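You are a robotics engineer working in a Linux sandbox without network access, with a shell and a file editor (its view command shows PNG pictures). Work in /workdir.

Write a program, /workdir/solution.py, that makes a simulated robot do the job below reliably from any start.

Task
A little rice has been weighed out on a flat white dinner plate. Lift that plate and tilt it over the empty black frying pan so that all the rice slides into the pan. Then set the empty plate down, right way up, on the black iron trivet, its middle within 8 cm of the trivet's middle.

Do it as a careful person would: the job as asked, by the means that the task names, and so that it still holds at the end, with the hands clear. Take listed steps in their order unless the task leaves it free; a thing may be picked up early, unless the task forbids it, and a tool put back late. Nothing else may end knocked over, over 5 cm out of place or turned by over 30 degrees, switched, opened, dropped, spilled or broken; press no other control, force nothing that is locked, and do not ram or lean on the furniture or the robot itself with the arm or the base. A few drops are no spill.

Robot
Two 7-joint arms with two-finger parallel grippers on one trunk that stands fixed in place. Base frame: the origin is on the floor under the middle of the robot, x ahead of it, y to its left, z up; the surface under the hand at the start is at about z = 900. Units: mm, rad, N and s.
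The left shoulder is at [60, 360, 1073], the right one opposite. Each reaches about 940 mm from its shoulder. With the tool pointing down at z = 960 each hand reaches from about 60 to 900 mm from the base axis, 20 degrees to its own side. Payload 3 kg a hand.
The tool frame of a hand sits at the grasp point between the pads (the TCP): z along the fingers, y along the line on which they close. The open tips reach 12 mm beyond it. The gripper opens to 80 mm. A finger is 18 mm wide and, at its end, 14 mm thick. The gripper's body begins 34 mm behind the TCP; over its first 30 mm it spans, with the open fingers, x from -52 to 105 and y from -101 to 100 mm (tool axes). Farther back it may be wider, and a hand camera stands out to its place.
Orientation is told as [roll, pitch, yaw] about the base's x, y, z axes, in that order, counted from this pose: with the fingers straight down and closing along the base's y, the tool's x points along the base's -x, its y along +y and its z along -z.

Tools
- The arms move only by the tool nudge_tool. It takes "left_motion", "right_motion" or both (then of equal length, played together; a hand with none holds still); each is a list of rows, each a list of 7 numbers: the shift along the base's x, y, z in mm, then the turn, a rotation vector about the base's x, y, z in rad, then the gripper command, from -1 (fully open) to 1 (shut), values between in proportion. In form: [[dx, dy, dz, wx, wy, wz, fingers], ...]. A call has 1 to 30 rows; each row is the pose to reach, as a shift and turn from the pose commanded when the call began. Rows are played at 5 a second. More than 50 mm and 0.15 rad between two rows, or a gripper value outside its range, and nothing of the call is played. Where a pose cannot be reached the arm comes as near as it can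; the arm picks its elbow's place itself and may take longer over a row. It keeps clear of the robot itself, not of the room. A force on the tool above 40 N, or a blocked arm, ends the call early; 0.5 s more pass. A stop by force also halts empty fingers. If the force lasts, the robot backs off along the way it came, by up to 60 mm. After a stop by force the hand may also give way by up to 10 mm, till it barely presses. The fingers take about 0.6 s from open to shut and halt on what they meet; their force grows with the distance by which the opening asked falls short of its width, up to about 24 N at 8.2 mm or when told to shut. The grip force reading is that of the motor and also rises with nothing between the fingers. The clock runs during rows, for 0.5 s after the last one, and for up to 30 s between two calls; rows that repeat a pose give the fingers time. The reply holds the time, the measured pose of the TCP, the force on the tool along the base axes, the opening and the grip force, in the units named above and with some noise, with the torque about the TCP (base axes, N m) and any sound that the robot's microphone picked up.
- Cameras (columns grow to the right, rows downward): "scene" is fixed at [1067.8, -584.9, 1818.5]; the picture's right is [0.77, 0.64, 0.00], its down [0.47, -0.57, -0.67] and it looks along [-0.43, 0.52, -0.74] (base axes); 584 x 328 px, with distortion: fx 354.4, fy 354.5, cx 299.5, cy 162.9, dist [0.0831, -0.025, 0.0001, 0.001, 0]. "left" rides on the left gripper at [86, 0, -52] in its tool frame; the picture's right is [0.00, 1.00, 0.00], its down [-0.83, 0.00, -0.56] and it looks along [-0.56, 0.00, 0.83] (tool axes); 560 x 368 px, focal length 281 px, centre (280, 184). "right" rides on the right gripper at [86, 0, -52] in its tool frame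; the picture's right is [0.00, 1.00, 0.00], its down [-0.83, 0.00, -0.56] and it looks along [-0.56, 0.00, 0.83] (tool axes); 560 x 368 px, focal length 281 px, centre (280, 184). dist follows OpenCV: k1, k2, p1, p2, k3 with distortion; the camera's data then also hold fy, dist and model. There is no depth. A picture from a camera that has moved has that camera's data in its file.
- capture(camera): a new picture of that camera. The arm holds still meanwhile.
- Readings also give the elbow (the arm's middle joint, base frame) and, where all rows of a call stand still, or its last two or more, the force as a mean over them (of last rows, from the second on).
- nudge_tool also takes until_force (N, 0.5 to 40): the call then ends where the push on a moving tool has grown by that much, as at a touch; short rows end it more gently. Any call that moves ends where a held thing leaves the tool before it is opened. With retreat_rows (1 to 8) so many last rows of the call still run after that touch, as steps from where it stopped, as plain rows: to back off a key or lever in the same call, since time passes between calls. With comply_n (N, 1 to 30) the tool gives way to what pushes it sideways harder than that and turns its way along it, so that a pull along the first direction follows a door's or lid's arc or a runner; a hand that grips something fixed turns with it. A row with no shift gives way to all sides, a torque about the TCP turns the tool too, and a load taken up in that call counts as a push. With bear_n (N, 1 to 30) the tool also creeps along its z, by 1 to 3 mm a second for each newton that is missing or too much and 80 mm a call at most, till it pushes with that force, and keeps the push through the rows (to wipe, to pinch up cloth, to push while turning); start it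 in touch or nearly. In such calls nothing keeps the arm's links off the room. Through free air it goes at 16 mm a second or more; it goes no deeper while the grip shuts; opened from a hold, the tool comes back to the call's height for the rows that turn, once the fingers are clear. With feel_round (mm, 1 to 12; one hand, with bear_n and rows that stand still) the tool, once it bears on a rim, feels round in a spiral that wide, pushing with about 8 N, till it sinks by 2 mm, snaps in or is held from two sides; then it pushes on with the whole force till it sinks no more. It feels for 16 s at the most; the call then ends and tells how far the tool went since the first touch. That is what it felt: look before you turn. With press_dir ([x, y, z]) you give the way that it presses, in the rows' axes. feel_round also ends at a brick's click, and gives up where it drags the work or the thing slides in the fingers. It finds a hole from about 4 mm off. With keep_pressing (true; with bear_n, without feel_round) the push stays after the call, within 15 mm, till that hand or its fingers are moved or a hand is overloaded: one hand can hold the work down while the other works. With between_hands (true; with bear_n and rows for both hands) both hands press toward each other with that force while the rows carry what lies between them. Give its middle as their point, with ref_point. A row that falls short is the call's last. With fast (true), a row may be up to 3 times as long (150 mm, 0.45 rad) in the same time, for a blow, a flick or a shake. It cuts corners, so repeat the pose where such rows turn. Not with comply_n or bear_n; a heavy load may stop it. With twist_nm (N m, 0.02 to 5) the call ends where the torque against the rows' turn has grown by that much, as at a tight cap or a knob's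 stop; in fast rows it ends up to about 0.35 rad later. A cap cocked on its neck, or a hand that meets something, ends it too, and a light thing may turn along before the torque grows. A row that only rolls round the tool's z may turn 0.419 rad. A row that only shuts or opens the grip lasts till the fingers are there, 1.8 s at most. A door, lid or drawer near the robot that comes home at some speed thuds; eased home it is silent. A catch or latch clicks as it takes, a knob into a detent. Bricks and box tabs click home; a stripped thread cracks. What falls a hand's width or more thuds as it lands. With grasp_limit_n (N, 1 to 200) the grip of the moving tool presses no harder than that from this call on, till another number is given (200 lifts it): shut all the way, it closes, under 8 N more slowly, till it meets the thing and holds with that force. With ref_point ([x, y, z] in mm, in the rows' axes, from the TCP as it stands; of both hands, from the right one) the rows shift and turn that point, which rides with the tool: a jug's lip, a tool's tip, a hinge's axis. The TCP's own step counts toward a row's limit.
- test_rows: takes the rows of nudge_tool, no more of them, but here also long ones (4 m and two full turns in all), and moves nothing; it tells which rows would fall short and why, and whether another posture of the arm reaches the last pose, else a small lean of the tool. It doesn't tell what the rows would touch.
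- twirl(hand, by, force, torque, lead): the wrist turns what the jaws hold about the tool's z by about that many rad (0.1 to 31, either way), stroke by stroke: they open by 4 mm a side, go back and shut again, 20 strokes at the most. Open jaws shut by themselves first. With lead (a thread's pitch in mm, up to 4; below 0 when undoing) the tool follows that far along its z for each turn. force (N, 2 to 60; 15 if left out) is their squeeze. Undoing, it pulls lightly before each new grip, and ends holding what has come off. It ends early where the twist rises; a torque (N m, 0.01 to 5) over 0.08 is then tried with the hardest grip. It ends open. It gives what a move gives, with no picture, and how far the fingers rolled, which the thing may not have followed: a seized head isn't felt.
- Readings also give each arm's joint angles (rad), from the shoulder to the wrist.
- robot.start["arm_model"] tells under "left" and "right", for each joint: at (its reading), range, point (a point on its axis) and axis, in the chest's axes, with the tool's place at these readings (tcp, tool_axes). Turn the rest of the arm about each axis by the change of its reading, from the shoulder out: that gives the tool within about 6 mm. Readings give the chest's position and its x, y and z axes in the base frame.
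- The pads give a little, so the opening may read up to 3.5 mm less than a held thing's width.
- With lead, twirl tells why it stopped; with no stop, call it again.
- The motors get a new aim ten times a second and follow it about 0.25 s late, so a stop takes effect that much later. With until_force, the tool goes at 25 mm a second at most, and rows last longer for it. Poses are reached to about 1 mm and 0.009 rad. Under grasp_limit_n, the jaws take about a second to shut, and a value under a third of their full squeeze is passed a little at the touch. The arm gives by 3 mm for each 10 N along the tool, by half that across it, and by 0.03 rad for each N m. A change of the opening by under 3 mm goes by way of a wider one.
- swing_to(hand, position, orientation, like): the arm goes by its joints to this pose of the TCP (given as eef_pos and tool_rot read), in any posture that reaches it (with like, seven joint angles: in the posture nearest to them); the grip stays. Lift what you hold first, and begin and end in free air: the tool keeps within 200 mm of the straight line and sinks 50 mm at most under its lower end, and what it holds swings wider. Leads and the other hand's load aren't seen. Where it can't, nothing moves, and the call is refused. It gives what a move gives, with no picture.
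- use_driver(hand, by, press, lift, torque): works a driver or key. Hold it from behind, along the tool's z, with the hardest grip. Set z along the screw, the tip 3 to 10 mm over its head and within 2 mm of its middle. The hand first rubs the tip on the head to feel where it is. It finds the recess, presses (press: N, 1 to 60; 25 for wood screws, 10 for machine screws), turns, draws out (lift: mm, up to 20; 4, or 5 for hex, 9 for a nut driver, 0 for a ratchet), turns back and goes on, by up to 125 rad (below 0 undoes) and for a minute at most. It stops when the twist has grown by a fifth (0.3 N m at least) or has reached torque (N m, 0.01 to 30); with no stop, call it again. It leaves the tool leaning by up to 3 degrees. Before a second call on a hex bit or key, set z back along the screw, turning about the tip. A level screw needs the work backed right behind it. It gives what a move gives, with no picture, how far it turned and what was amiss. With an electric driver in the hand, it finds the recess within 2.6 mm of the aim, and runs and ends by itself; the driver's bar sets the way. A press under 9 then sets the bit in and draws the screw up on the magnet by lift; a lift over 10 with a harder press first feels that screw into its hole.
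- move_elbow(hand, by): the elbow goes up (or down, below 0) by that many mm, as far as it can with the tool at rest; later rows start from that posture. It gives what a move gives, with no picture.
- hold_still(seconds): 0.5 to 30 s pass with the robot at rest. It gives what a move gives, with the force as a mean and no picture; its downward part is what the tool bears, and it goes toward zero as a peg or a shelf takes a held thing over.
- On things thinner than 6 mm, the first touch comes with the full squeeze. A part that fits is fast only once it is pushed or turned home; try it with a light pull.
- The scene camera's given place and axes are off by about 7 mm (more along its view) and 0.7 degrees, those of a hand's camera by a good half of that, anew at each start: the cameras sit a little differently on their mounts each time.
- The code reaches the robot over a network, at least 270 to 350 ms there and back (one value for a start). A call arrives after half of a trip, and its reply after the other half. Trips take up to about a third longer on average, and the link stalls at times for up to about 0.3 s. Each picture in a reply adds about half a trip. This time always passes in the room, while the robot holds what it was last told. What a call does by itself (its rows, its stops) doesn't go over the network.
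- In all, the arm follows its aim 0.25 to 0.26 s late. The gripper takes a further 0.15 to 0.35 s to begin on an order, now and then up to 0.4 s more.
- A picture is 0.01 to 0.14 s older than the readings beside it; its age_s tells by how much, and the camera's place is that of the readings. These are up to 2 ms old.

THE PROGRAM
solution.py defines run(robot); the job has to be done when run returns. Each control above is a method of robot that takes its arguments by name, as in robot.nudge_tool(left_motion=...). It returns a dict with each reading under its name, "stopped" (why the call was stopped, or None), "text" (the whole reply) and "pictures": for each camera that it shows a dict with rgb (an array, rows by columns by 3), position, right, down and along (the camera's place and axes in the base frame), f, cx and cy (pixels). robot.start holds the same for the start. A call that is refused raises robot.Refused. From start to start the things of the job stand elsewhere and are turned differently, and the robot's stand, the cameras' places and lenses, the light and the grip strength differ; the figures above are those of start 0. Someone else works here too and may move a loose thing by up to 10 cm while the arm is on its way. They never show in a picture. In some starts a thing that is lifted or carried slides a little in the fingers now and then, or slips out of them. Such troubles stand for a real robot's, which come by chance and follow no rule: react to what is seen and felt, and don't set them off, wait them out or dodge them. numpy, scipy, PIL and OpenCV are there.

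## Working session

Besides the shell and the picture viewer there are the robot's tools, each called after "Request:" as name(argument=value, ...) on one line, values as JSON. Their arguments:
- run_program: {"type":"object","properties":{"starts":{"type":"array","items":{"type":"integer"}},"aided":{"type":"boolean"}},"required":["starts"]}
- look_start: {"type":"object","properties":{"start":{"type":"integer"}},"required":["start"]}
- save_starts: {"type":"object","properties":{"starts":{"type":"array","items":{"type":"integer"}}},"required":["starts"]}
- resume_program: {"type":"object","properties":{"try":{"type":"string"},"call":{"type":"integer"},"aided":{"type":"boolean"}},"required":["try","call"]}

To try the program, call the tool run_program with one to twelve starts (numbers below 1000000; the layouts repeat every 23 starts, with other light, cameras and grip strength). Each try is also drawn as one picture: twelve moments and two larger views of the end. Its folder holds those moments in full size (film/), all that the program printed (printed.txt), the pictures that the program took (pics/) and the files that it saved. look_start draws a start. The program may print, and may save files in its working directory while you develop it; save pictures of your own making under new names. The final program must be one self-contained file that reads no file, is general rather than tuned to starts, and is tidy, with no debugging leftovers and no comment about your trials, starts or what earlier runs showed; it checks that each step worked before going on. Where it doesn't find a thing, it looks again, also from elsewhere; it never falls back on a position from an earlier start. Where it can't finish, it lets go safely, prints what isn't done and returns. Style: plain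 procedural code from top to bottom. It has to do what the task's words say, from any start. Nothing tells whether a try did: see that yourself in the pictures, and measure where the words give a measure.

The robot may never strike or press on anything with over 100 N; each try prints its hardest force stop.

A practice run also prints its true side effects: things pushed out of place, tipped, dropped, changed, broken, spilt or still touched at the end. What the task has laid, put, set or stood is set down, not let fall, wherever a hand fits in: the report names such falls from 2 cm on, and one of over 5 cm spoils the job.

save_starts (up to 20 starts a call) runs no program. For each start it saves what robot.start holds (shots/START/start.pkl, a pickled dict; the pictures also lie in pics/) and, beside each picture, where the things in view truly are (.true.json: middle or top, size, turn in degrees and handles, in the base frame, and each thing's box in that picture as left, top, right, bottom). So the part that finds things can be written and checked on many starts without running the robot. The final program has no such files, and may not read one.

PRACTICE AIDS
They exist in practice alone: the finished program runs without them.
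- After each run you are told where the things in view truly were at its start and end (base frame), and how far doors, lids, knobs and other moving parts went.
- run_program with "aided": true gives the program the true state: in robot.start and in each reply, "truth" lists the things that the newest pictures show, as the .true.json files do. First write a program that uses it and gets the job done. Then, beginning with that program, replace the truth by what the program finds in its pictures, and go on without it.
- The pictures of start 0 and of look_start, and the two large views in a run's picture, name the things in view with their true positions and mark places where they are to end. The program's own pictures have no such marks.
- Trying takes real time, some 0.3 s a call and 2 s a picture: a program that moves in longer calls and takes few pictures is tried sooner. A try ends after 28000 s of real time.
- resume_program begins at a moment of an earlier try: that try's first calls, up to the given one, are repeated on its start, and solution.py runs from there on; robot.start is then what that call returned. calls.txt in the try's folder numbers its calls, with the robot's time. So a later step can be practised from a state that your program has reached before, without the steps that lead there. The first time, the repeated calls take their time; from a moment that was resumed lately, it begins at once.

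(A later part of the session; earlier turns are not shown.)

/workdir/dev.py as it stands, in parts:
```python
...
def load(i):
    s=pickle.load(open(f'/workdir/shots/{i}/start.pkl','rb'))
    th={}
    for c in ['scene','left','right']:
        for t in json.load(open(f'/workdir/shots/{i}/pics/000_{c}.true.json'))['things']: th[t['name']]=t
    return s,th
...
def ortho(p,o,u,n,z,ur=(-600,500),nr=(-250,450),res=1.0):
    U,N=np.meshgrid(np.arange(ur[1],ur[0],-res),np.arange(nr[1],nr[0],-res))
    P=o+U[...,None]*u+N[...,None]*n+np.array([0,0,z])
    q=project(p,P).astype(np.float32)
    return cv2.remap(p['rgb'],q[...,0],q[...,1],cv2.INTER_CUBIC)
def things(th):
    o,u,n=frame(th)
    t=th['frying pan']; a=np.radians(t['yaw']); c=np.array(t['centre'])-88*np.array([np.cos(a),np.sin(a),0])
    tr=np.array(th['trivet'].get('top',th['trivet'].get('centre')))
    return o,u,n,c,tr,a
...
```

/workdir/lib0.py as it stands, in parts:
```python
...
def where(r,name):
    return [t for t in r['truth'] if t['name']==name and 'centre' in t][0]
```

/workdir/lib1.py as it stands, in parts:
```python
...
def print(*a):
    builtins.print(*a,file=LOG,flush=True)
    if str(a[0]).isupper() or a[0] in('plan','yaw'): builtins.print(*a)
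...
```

View /workdir/m0.png

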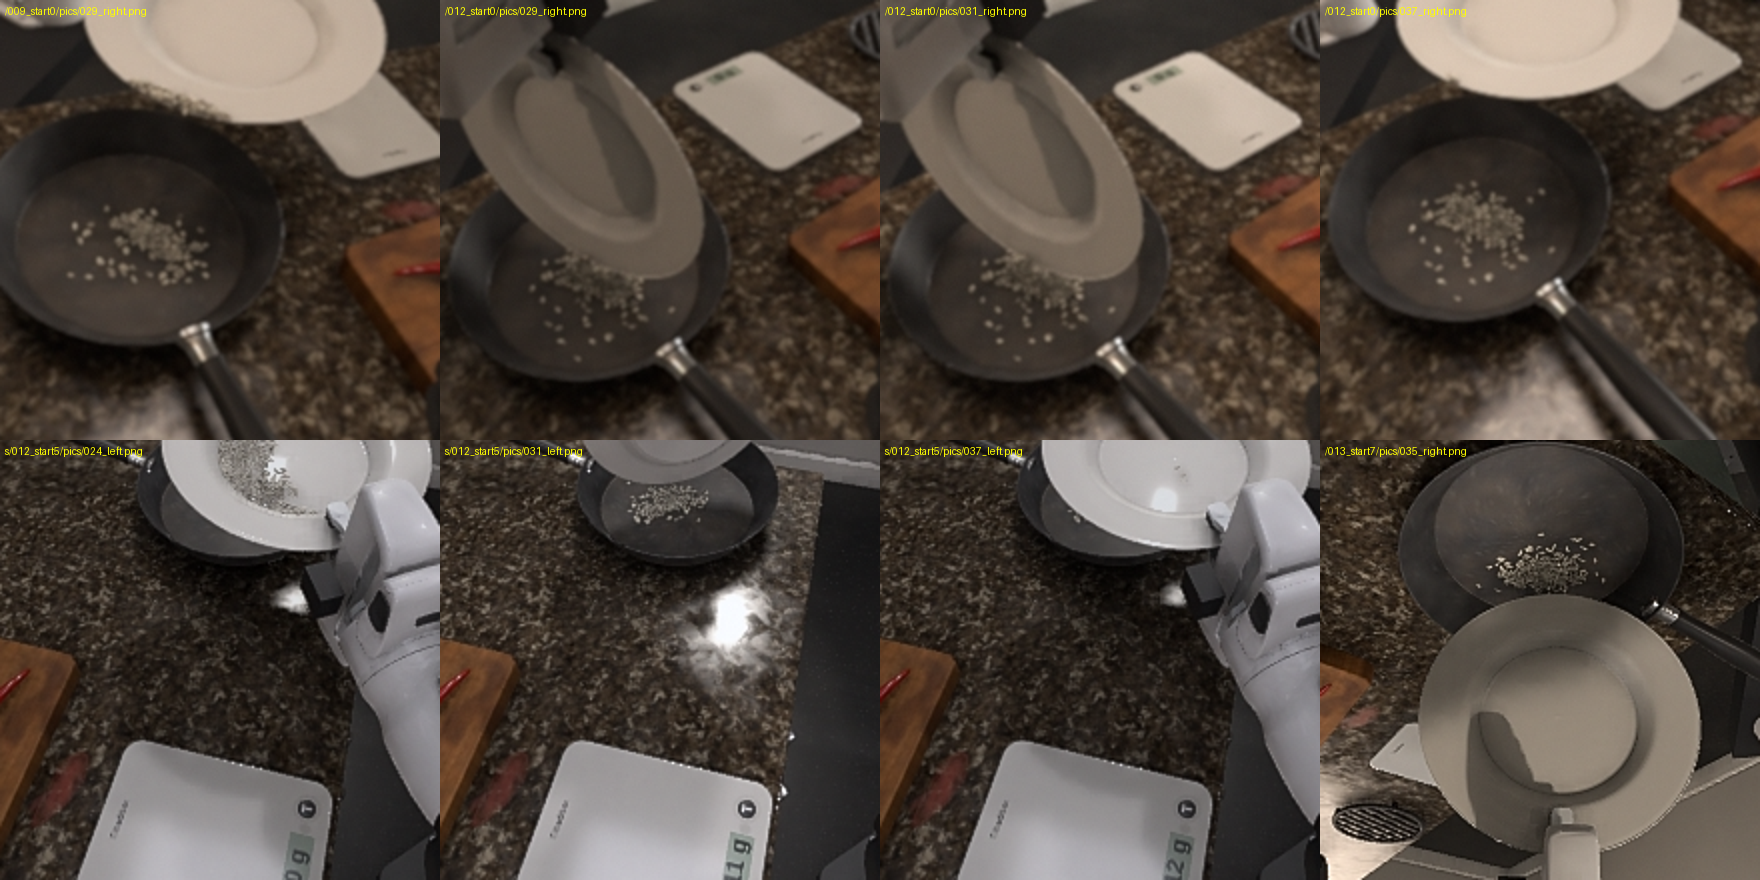

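```bash
cd /workdir && cat > main.py <<'E'
"""Pour the rice from the plate into the frying pan, then set the plate on the trivet.

One hand takes the plate by its rim, reaching in level from beyond the counter's front edge.
The camera of the other hand watches. Lengths are in mm, azimuths in rad, pitch and tilt in degrees.
Places on the counter are kept with z = 0.
"""
from types import SimpleNamespace

import cv2
import numpy as np
from scipy.optimize import least_squares
from scipy.spatial.transform import Rotation

UP = np.array([0.0, 0.0, 1.0])
COUNTER = 900.0
STAND_TOP = COUNTER + 18.0  # top of the scale and of the trivet
PLATE_RADIUS, RIM_TOP = 135.5, STAND_TOP + 24.5
PAN_RADIUS, PAN_TOP, FLOOR_RADIUS, PAN_FLOOR = 141.0, COUNTER + 50.0, 113.0, COUNTER + 4.0
BAR_PITCH = 20.3
CELL = 3.0  # of the maps of the counter

SHOULDERS = {"left": np.array([60.0, 360.0, 0.0]), "right": np.array([60.0, -360.0, 0.0])}
LEVEL_POSTURES = {"left": [0.08, 0.18, 0.07, 2.51, 2.38, 1.0, -1.27], "right": [1.2, 0.3, 0.0, 2.1, -1.87, 1.38, 0.8]}
WATCH_POSTURES = {"left": None, "right": [-0.6, 0.2, 0.0, 1.3, 0.0, 1.4, 0.5]}
TOOL_DOWN = np.diag([-1.0, 1.0, -1.0])
CAMERA_PLACE = np.array([86.0, 0.0, -52.0])
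CAMERA_AXES = np.array([[0.0, 1.0, 0.0], [-0.8272, 0.0, -0.562], [-0.562, 0.0, 0.8272]])
PALM = 34.0  # from the grasp point back to the gripper's body
FAR_LIP = 2 * PLATE_RADIUS - PALM  # from the grasp point to the far side of a plate held at full depth
CARRY_PITCH, CARRY_TILT, CARRY_HEIGHT = -6, 10, COUNTER + 200.0

# Ways to pour, best first: steepest pitch, turn from the arm's line (degrees), lip short of the pan's middle.
POURS = [(104, 62, 15), (104, 62, 35), (100, 55, 45), (96, 48, 55), (90, 42, 60), (84, 40, 65), (76, 30, 65)]


class Unfinished(Exception):
    """The job cannot go on."""


def heading(azimuth):
    return np.array([np.cos(azimuth), np.sin(azimuth), 0.0])


def bearing(vector):
    return np.arctan2(vector[1], vector[0])


def distance(one, other):
    return np.linalg.norm((one - other)[:2])


# ---------------------------------------------------------------- seeing

def project(picture, points):
    """Pixel places of points of the base frame; NaN for those out of view."""
    ray = points - np.asarray(picture["position"])
    depth = ray @ np.asarray(picture["along"])
    depth = np.where(depth > 20, depth, np.nan)
    x, y = ray @ np.asarray(picture["right"]) / depth, ray @ np.asarray(picture["down"]) / depth
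    if picture.get("dist") is not None:
        k1, k2, p1, p2, k3 = picture["dist"]
        r2 = np.where(x * x + y * y < 1.6, x * x + y * y, np.nan)
        gain = 1 + k1 * r2 + k2 * r2 ** 2 + k3 * r2 ** 3
        x, y = x * gain + 2 * p1 * x * y + p2 * (r2 + 2 * x * x), y * gain + 2 * p2 * x * y + p1 * (r2 + 2 * y * y)
    return np.stack([picture["cx"] + picture["f"] * x, picture["cy"] + picture.get("fy", picture["f"]) * y], -1)


def sample(image, pixels):
    """Values of the image at a two-dimensional array of pixel places, and which of them lie inside it."""
    pixels = np.nan_to_num(pixels, nan=-9.0).clip(-9, 9999).astype(np.float32)
    inside = (pixels > 1).all(-1) & (pixels[..., 0] < image.shape[1] - 2) & (pixels[..., 1] < image.shape[0] - 2)
    return cv2.remap(image, pixels[..., 0], pixels[..., 1], cv2.INTER_LINEAR, borderMode=cv2.BORDER_REPLICATE), inside


def grey(picture):
    return cv2.GaussianBlur(np.asarray(picture["rgb"], np.float32).mean(2), (0, 0), 0.6) + 8


def map_grid(centre, half):
    steps = CELL * np.arange(-int(half / CELL), int(half / CELL) + 1)
    return centre + np.stack(np.meshgrid(steps, steps, [0.0], indexing="ij"), -1)[:, :, 0]


def kernel_grid(half):
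    """x, y and radius of the cells of a filter kernel."""
    x, y, _ = map_grid(0.0, half).transpose(2, 0, 1)
    return x, y, np.hypot(x, y)


def top_view(picture, grid, height):
    """Log brightness of the level plane at this height, and where it is in view."""
    view, seen = sample(grey(picture), project(picture, grid + height * UP))
    return np.log(view), seen.astype(np.float32)


def blur(view, mm):
    return cv2.GaussianBlur(view, (0, 0), mm / CELL)


def match(view, kernel):
    return cv2.filter2D(view.astype(np.float32), -1, kernel, borderType=cv2.BORDER_CONSTANT)


def disc_mean(view, radius):
    disc = kernel_grid(radius)[2] <= radius
    return match(view, disc / disc.sum())


def speckle(view):
    """Near 1 on the granite, near 0 on smooth things."""
    return np.minimum(np.abs(blur(view, 2.0) - blur(view, 6.0)) / 0.04, 1.0)


def circle_votes(view, seen, radius, softness, order):
    """How well the edges round each place run along a circle: order 1 bright inside, order 2 either way."""
    smooth = blur(view, 2.5)
    slope = cv2.Sobel(smooth, -1, 0, 1) + 1j * cv2.Sobel(smooth, -1, 1, 0)
    slope = (slope / np.hypot(np.abs(slope), softness)) ** order * seen
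    x, y, r = kernel_grid(radius + 24)
    line, band = (np.exp(-0.5 * ((r - radius) / width) ** 2) for width in (3.0, 10.0))
    kernel = (line / line.sum() - band / band.sum()) * (-np.exp(1j * np.arctan2(y, x))) ** order
    return (match(slope.real, kernel.real) + match(slope.imag, kernel.imag)).clip(0)


# The three maps are scaled so that a score over 1 counts as a find.

def plate_map(picture, grid):
    """A white disc."""
    view, seen = top_view(picture, grid, RIM_TOP)
    white = (view > np.log(np.median(grey(picture))) + 0.35) * seen
    return circle_votes(view, seen, PLATE_RADIUS, 0.5, 1) * disc_mean(white, 125) / 0.13


def pan_map(picture, grid):
    """A rim above a lighter floor, smooth inside and not white."""
    view, seen = top_view(picture, grid, PAN_TOP)
    rim = circle_votes(view, seen, PAN_RADIUS, 0.12, 2)
    floor = circle_votes(*top_view(picture, grid, PAN_FLOOR), FLOOR_RADIUS, 0.12, 1)
    dark = view < np.log(np.percentile(grey(picture), 99)) - 0.5
    return np.sqrt(rim * floor) * disc_mean((1 - speckle(view)) * dark * seen, 130) / 0.06


def trivet_map(picture, grid):
    """Parallel bars within a ring."""
    view, seen = top_view(picture, grid, STAND_TOP)
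    detail = (view - blur(view, 9.0)) * seen
    detail /= np.sqrt(blur(detail ** 2, 12.0)) + 0.02
    x, y, r = kernel_grid(96)
    score = 0.0
    for turn in np.arange(0, np.pi, np.pi / 30):
        bars = np.cos((x * np.cos(turn) + y * np.sin(turn)) * 2 * np.pi / BAR_PITCH)
        pattern = np.where(r < 76, bars, np.where(r < 95, np.cos((r - 85) * np.pi / 10), 0.0))
        score = np.maximum(score, match(detail, pattern / np.abs(pattern).sum()))
    return score / 0.32


def find(score_map, pictures, near=None):
    """The best find in these pictures, near a given place or anywhere in reach, and its picture; else None twice."""
    centre, reach = (np.array([600.0, 0.0, 0.0]), 650) if near is None else (near, 140)
    grid = map_grid(centre, reach + 150)
    best, found = 1.0, (None, None)
    for picture in pictures:
        score = score_map(picture, grid) * (np.linalg.norm(grid - centre, axis=-1) < reach)
        if score.max() > best:
            best, found = score.max(), (grid[np.unravel_index(score.argmax(), score.shape)], picture)
    return found


def rim_points(centre, normal=UP):
    normal = normal / np.linalg.norm(normal)
    first = np.cross(normal, [0.0, 1.0, 0.0])
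    first /= np.linalg.norm(first)
    angles = np.arange(120)[:, None] * np.pi / 60
    return centre + PLATE_RADIUS * (np.cos(angles) * first + np.sin(angles) * np.cross(normal, first))


def rim_edges(picture, rim, reach):
    """For each rim point: the nearest bright-to-dark edge in the picture, its outward direction and its contrast."""
    pixels = project(picture, rim)
    outward = (np.roll(pixels, -1, 0) - np.roll(pixels, 1, 0)) @ [[0, 1], [-1, 0]]
    sense = np.sign(np.sum(outward * (pixels - project(picture, rim.mean(0))), 1))
    outward *= (sense / np.linalg.norm(outward, axis=1))[:, None]
    steps = np.arange(-reach - 1, reach + 1.1, 0.25)
    profile, inside = sample(grey(picture), pixels[:, None] + steps[:, None] * outward[:, None])
    drop = profile[:, :-8] - profile[:, 8:]
    contrast = drop.max(1) / profile.max(1) * inside.all(1)
    return pixels + steps[4:-4][drop.argmax(1)][:, None] * outward, outward, contrast


def fit_rim(picture, rim_of, values, reach):
    """Adjust the values that rim_of takes till its rim lies on the plate's outline; None if it does not."""
    for width in (reach, 3):
        edges, outward, contrast = rim_edges(picture, rim_of(values), width)
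        good = contrast > 0.12
        if good.sum() < 40:
            return None
        fit = least_squares(lambda v: np.nan_to_num(np.sum((project(picture, rim_of(v)) - edges) * outward, 1)[good]),
                            values, loss="cauchy", f_scale=0.5)
        values = fit.x
    return values if np.sum(np.abs(fit.fun) < 1.0) >= 40 else None


def standing_plate(picture, near):
    """The middle of a plate that stands level at the height of the scale; None if the picture shows none."""
    place, _ = find(plate_map, [picture], near)
    centre = None if place is None else fit_rim(picture, rim_points, place + RIM_TOP * UP, 6)
    return None if centre is None or abs(centre[2] - RIM_TOP) > 12 else centre * [1, 1, 0]


def counter_edge(pictures, plate):
    """Azimuth from the counter's front edge inward, and how far the plate's middle is from that edge."""
    azimuths = bearing(plate) + np.radians(np.arange(-85, 85.1, 0.5))
    depths = np.arange(40, 300, CELL)
    along, across = np.meshgrid(np.r_[-420:-150:6, 150:420:6], depths)
    votes = np.zeros((len(azimuths), len(depths) - 8))
    for picture in pictures:
        centre, _ = find(plate_map, [picture], plate)
        if centre is None:
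            continue
        view, seen = top_view(picture, map_grid(centre, 540), COUNTER)
        grain = blur(speckle(view), 6.0)
        for row, azimuth in enumerate(azimuths):
            offsets = along[..., None] * heading(azimuth + np.pi / 2) - across[..., None] * heading(azimuth)
            cells = (offsets[..., 1::-1] + 540) / CELL
            value, weight = sample(grain, cells)[0], sample(seen, cells)[0]
            votes[row] += ((value[:-8] - value[8:]) * weight[:-8] * weight[8:]).mean(1).clip(0) ** 2
    row, column = np.unravel_index(votes.argmax(), votes.shape)
    return azimuths[row], depths[column + 4]
E
cat > t3.py <<'E'
from dev import load,things,loadpic
from main import *
import time,glob
np.set_printoptions(precision=2,suppress=True,linewidth=200)
def best(fn,p,true):
    grid=map_grid(np.array([600.,0,0]),800); m=fn(p,grid)*(np.linalg.norm(grid-[600,0,0],axis=-1)<650); d=np.linalg.norm((grid-true)[...,:2],axis=-1)
    return m[d<50].max(),m[d>100].max()
E=[];S=[]
for i in range(40):
    s,th=load(i); o,u,n,c,tr,a=things(th); P=[s['pictures'][k] for k in('scene','left','right')]
    S.append([[best(fn,p,t) for p in P] for fn,t in((plate_map,o),(pan_map,c),(trivet_map,tr))])
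    t0=time.time(); az,d=counter_edge(P,o); E.append([np.degrees(az-bearing(n)),d]); dt=time.time()-t0
S=np.array(S)
for k,nm in enumerate(['plate','pan','trivet']):
    print(nm,'true',S[:,k,:,0].max(1)); print('   false',S[:,k,:,1].max(1))
print(np.array(E).T,dt)
E
time python3 t3.py
```

```text
plate true [3.14 2.89 3.06 3.26 3.18 3.25 3.39 3.41 3.04 3.06 3.22 3.25 2.88 3.32 3.18 3.25 3.24 3.01 3.27 3.25 3.3  3.34 3.42 3.17 2.71 3.41 3.24 3.05 2.91 2.97 3.07 3.17 3.02 3.2  3.37 3.03 2.99 3.31 3.34
 3.11]
   false [0.65 0.47 0.48 0.51 0.66 0.55 0.57 0.54 0.8  0.74 0.64 0.53 0.71 0.53 0.68 0.45 0.49 0.84 0.45 0.61 0.55 0.66 0.67 0.62 0.45 0.42 0.55 0.53 0.63 0.7  0.71 0.53 0.61 0.72 0.58 0.53 0.55 0.57 0.66
 0.61]
pan true [2.49 1.94 1.95 1.67 1.89 3.13 2.73 2.34 2.39 1.66 2.82 2.83 2.67 1.82 2.02 1.67 1.83 2.5  2.33 2.73 1.63 2.42 2.01 2.24 2.37 2.25 2.7  0.99 2.83 1.89 2.74 2.73 1.8  1.6  2.5  2.61 2.52 2.35 2.13
 3.  ]
   false [0.96 1.03 1.   1.04 0.99 0.98 1.05 0.91 1.04 0.95 1.13 0.95 1.   0.86 0.91 0.98 1.08 0.9  0.92 1.13 0.95 1.2  1.17 0.93 1.15 1.03 0.89 1.06 1.09 0.94 1.12 1.01 1.17 0.91 1.03 0.96 1.1  0.94 1.1
 1.05]
trivet true [2.6  2.26 2.19 2.5  2.35 2.35 2.51 2.28 2.64 2.35 2.24 2.54 2.72 2.71 2.63 2.47 2.36 2.58 2.39 2.34 2.7  2.15 2.17 2.65 2.57 2.2  2.39 2.34 2.37 2.58 2.48 2.42 2.15 2.25 2.8  2.39 2.23 2.63 2.59
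 2.48]
   false [1.   0.8  0.87 0.82 0.95 0.69 0.8  0.84 1.05 0.9  0.8  0.8  1.01 1.03 0.95 0.82 0.75 0.81 0.81 0.8  0.83 0.89 0.91 0.95 0.84 0.86 0.85 0.91 1.17 0.91 0.89 1.   0.91 0.9  0.8  0.96 0.76 1.01 0.88
 1.  ]
[[  0.34  -0.55   0.34   0.34  -0.16  -0.19   0.84  -0.55   0.61   0.84   2.9    1.34   0.3   -1.16   0.34  -0.66  -0.1   -1.55  -1.55  -0.66   0.95   3.9   -0.1   -0.16  -0.05   0.84  -0.16   0.34
   -7.19   0.34  -0.05  -0.39  -0.16  -0.6    0.84   0.3   -0.16   0.34   0.84   0.4 ]
 [148.   145.   154.   142.   148.   160.   148.   148.   148.   151.   175.   148.   157.   157.   148.   160.   151.   151.   151.   163.   148.   187.   151.   148.   157.   145.   157.   145.
  193.   151.   154.   151.   154.   151.   148.   154.   154.   148.   145.   151.  ]] 1.3296356201171875
real	2m48.269s
user	2m37.906s
sys	0m9.868s
```

```bash
cd /workdir && cat > t4.py <<'E'
from dev import load,things,ortho
from main import *
rows=[]
for i in (10,21,28,0):
    s,th=load(i); o,u,n,c,tr,a=things(th); ims=[]
    for k in('scene','left','right'):
        p=s['pictures'][k]; im=ortho(p,o,u,n,900,ur=(-600,600),nr=(-350,250),res=2.0).copy()
        im=(255*(im/255.)**.6).astype(np.uint8); y=int((250+137)/2); im[y,::6]=(255,0,0); ims.append(im)
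        az,d=counter_edge([p],o); print(i,k,round(np.degrees(az-bearing(n)),1),d)
    rows.append(np.hstack(ims))
cv2.imwrite('m0.png',np.vstack(rows)[...,::-1])
E
python3 t4.py
```

```text
10 scene -1.1 151.0
10 left 0.9 166.0
10 right 0.9 142.0
21 scene 3.9 187.0
21 left 0.9 268.0
21 right 53.9 223.0
28 scene -7.2 193.0
28 left 99.3 169.0
28 right 65.8 262.0
0 scene -0.2 145.0
0 left 0.3 157.0
0 right 0.8 142.0
```

View /workdir/m0.png

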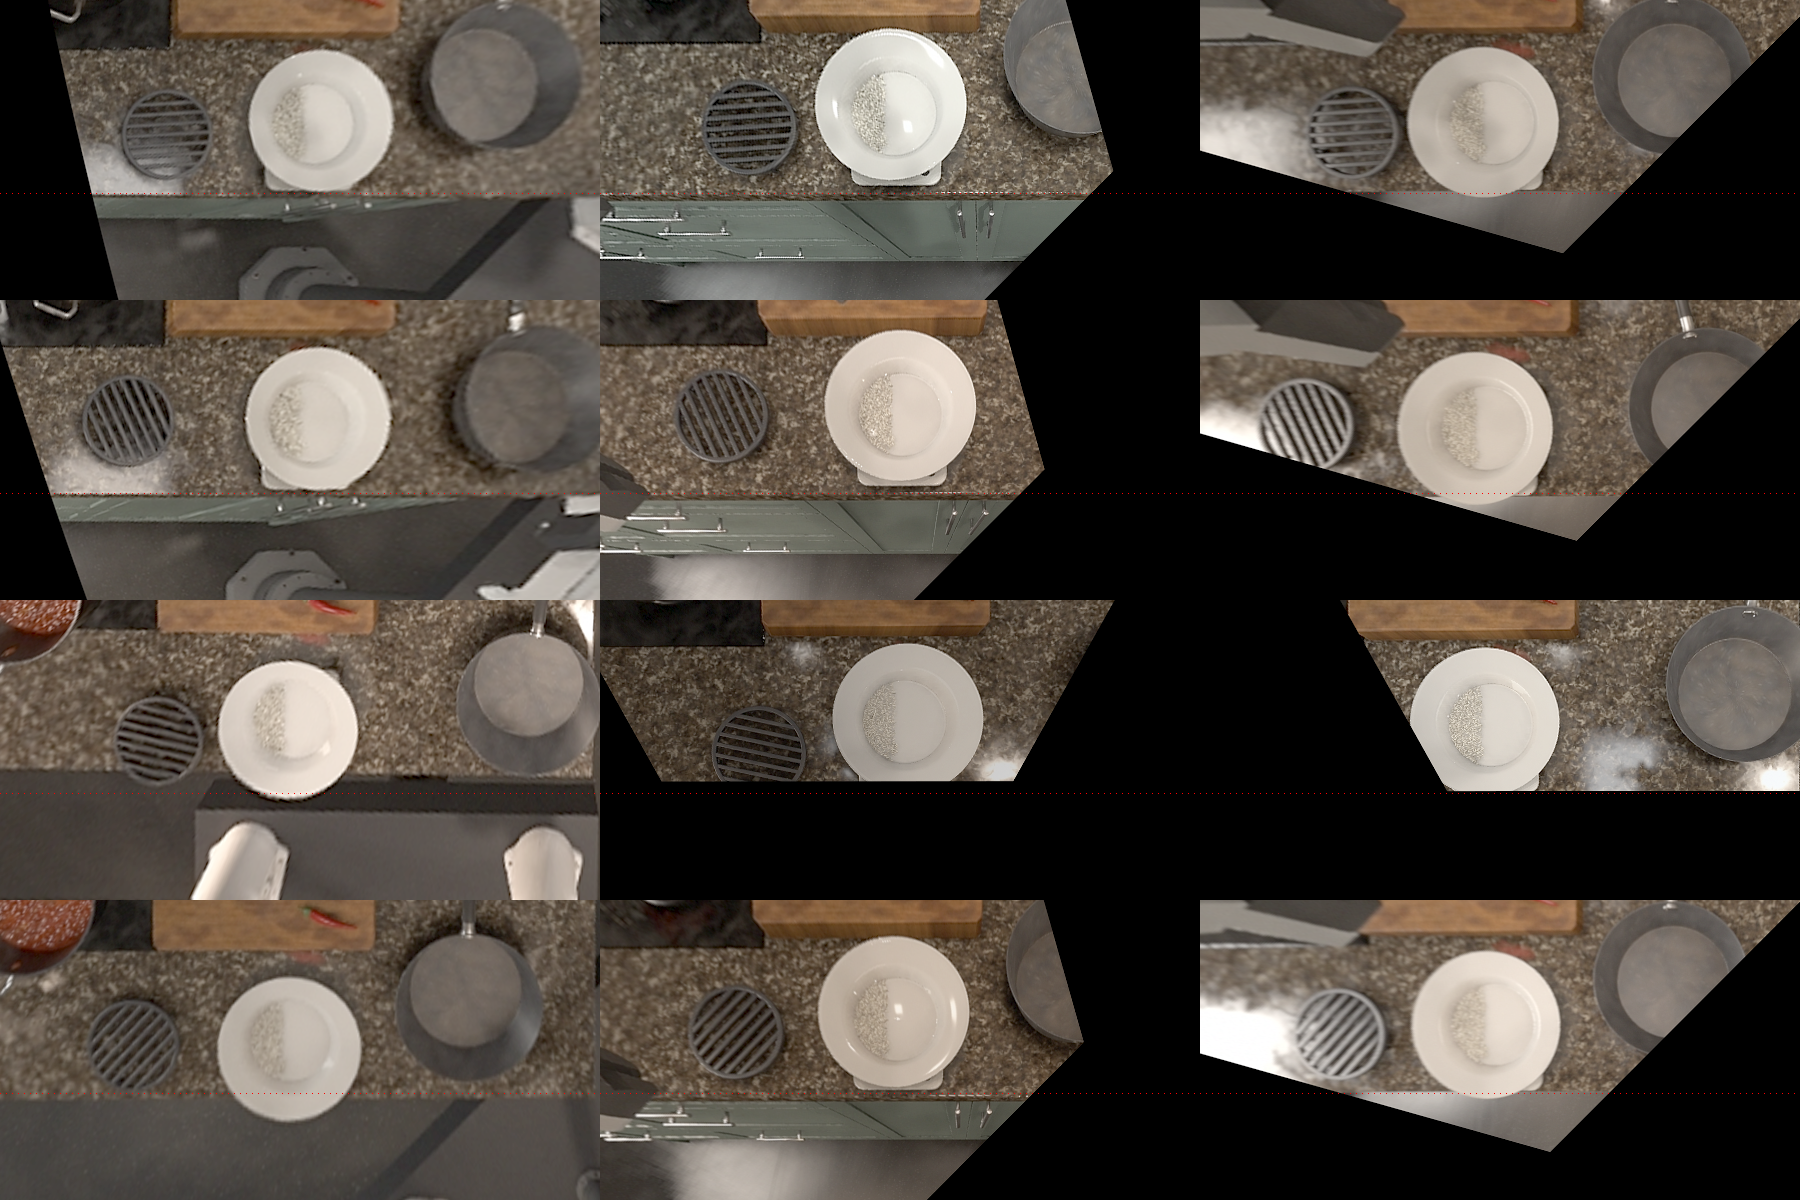

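```bash
cd /workdir && cat > t5.py <<'E'
from dev import load,things,ortho
from main import *
import pickle,os
np.set_printoptions(precision=1,suppress=True,linewidth=220)
def likeness(picture,centre,sig=0.05):
    grid=map_grid(centre,540)
    rgb,seen=sample(np.asarray(picture['rgb'],np.float32),project(picture,grid+COUNTER*UP))
    colour=np.log(blur(rgb,3.0)+8); tint=colour[...,[0,2]]-colour[...,[1]]
    grain=blur(speckle(colour[...,1]),9.0)*seen
    r=np.linalg.norm(grid-centre,axis=-1)
    stone=np.median(tint[(r>160)&(r<400)&(grain>0.5)],0) if ((r>160)&(r<400)&(grain>0.5)).any() else np.zeros(2)
    return np.exp(-0.5*np.sum((tint-stone)**2,-1)/sig**2).astype(np.float32),grain,seen.astype(np.float32)
def votes_of(img,seen,azimuths,k=4):
    depths=np.arange(40,300,CELL); along,across=np.meshgrid(np.r_[-480:-150:6,150:480:6],depths)
    V=np.zeros((len(azimuths),len(depths)-k))
    for row,az in enumerate(azimuths):
        off=along[...,None]*heading(az+np.pi/2)-across[...,None]*heading(az); cells=(off[...,1::-1]+540)/CELL
        v,w=sample(img,cells)[0],sample(seen,cells)[0]
        V[row]=((v[:-k]-v[k:])*w[:-k]*w[k:]).mean(1).clip(0)
    return V,depths[k//2:-k//2]
ims=[];E={}
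for i in range(40):
    s,th=load(i); o,u,n,c,tr,a=things(th); azs=bearing(o)+np.radians(np.arange(-85,85.1,.5)); tot=0; row=[]
    for k in('scene','left','right'):
        p=s['pictures'][k]; ce,_=find(plate_map,[p],o)
        if ce is None: E.setdefault(k,[]).append([np.nan]*3); row.append(np.zeros((361,361))); continue
        L,g,seen=likeness(p,ce); V,D=votes_of(L*np.minimum(1,g/0.3),seen,azs); tot=tot+V**2; row.append(L*np.minimum(1,g/0.3))
        r,cc=np.unravel_index(V.argmax(),V.shape); E.setdefault(k,[]).append([np.degrees(azs[r]-bearing(n)),D[cc],100*V.max()])
    r,cc=np.unravel_index(tot.argmax(),tot.shape); E.setdefault('all',[]).append([np.degrees(azs[r]-bearing(n)),D[cc],100*tot.max()**.5])
    if i in(10,21,28,0): ims.append(np.vstack(row))
for k,v in E.items(): print(k); print(np.array(v).T)
cv2.imwrite('m0.png',255*np.hstack(ims))
E
time python3 t5.py
```

```text
scene
[[ -0.2  -0.1  -0.2   0.3  -0.2  -1.2   0.8   0.4   0.1   0.8  -0.6  -0.2   0.8  -0.7   0.3  -0.2  -0.1  -0.6  -0.1  -0.2   0.9   0.4  -1.1  -0.7   0.4   1.3  -0.2   0.3  -1.7   0.3  -0.1  -0.4   0.3  -0.6   0.8   0.3
   -0.2   0.3  -0.2   0.4]
 [139.  136.  139.  133.  142.  142.  142.  142.  142.  136.  142.  148.  145.  142.  142.  148.  145.  148.  139.  145.  136.  145.  139.  145.  148.  139.  145.  136.  133.  142.  136.  145.  145.  142.  139.  148.
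  148.  145.  139.  142. ]
 [ 67.7  51.1  43.7  62.7  70.   44.1  66.2  53.6  46.2  65.9  44.4  35.9  53.2  50.6  52.6  25.3  59.3  59.8  48.1  67.3  46.1  55.2  55.1  42.6  53.9  62.   42.4  56.2  32.7  63.   38.2  49.8  46.4  54.8  54.2  52.6
   55.9  55.   43.5  55.7]]
left
[[ -0.2  -0.6  -0.2  -0.7  -0.2  -0.2  -0.2  -0.1   0.1  -0.2   0.9  -0.2   1.3  -0.7  -0.7   0.3  -0.1  -0.1   0.4   0.8   0.4  -0.1   0.4  -0.7  -0.6  -0.7   0.3  -0.2 -21.2  -0.2   0.4  -0.4  -0.2  -0.6   0.3  -0.7
    0.3  -0.2   0.3   0.4]
 [145.  154.  148.  157.  142.  145.  148.  142.  148.  148.  145.  148.  139.  142.  148.  142.  148.  157.  142.  145.  142.  148.  151.  151.  157.  154.  145.  142.   64.  148.  142.  148.  151.  157.  142.  148.
  151.  145.  145.  142. ]
 [ 44.6  30.5  29.9  30.2  41.2  48.3  50.6  34.9  43.4  36.2  48.5  34.3  29.5  40.2  38.1  31.1  60.3  40.4  39.3  34.4  36.9  41.2  54.2  32.6  34.7  30.1  37.5  40.   13.1  31.5  39.6  54.2  39.8  39.4  40.8  41.2
   37.   38.7  42.5  42. ]]
right
[[ -0.7  -0.6  -0.2  62.8  -0.7  72.3  -0.2  50.9   0.1  -0.2  -0.6  62.8 -31.2  -1.2  51.3   0.3  -0.6  52.9  54.4 -21.7  51.4  42.9  -0.6  -0.7  65.9  71.3  62.8  -0.2  71.8  51.8  78.9  -0.9 -22.7 -18.1  -0.7 -32.2
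  -25.7  -1.2  -0.7  -0.6]
 [139.  139.  139.   94.  139.  286.  139.  127.  139.  139.  142.  289.  115.  139.  109.  130.  142.   64.  103.   70.  124.  100.  139.  139.  121.  157.   91.  139.  283.   61.  277.  136.   52.   46.  139.  115.
   46.  139.  139.  142. ]
 [ 21.3  29.2  34.4  14.4  29.4  16.7  42.4  19.9  27.5  19.3  23.3   9.9  16.5  26.9  17.3  17.9  44.2  18.   10.3  20.7  16.2  19.5  25.6  26.7  13.   13.4  15.   39.9  17.2  17.7  20.7  36.   16.2  12.8  19.6  13.9
   11.3  26.3  31.4  36.7]]
all
[[ -0.2  -0.6  -0.2   0.3  -0.2  -0.2   0.3  -0.1   0.1   0.8  -0.1  -0.2   0.8  -0.7   0.3  -0.2  -0.1  -0.1  -0.1  -0.2   0.9   0.4  -0.6  -0.7   0.4   1.3   0.3   0.3  -1.7   0.3   0.9  -0.4   0.3  -0.6   0.8  -0.2
   -0.2   0.3  -0.2  -0.1]
 [139.  139.  139.  133.  142.  145.  142.  142.  145.  136.  142.  148.  145.  142.  142.  148.  145.  148.  142.  145.  139.  145.  139.  145.  145.  139.  145.  136.  133.  142.  142.  148.  145.  142.  139.  148.
  148.  145.  139.  142. ]
 [ 71.6  61.1  58.2  64.2  82.6  61.9  78.2  63.2  57.9  69.4  55.4  49.6  60.1  68.6  63.7  38.6  78.3  62.8  57.7  70.3  56.6  67.9  60.   52.9  61.1  67.7  53.7  73.3  32.7  69.1  52.9  71.8  59.7  56.2  67.7  60.8
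   65.   67.5  54.3  76.3]][ WARN:0@57.352] global loadsave.cpp:1063 imwrite_ Unsupported depth image for selected encoder is fallbacked to CV_8U.

real	0m57.618s
user	0m56.352s
sys	0m1.258s
```

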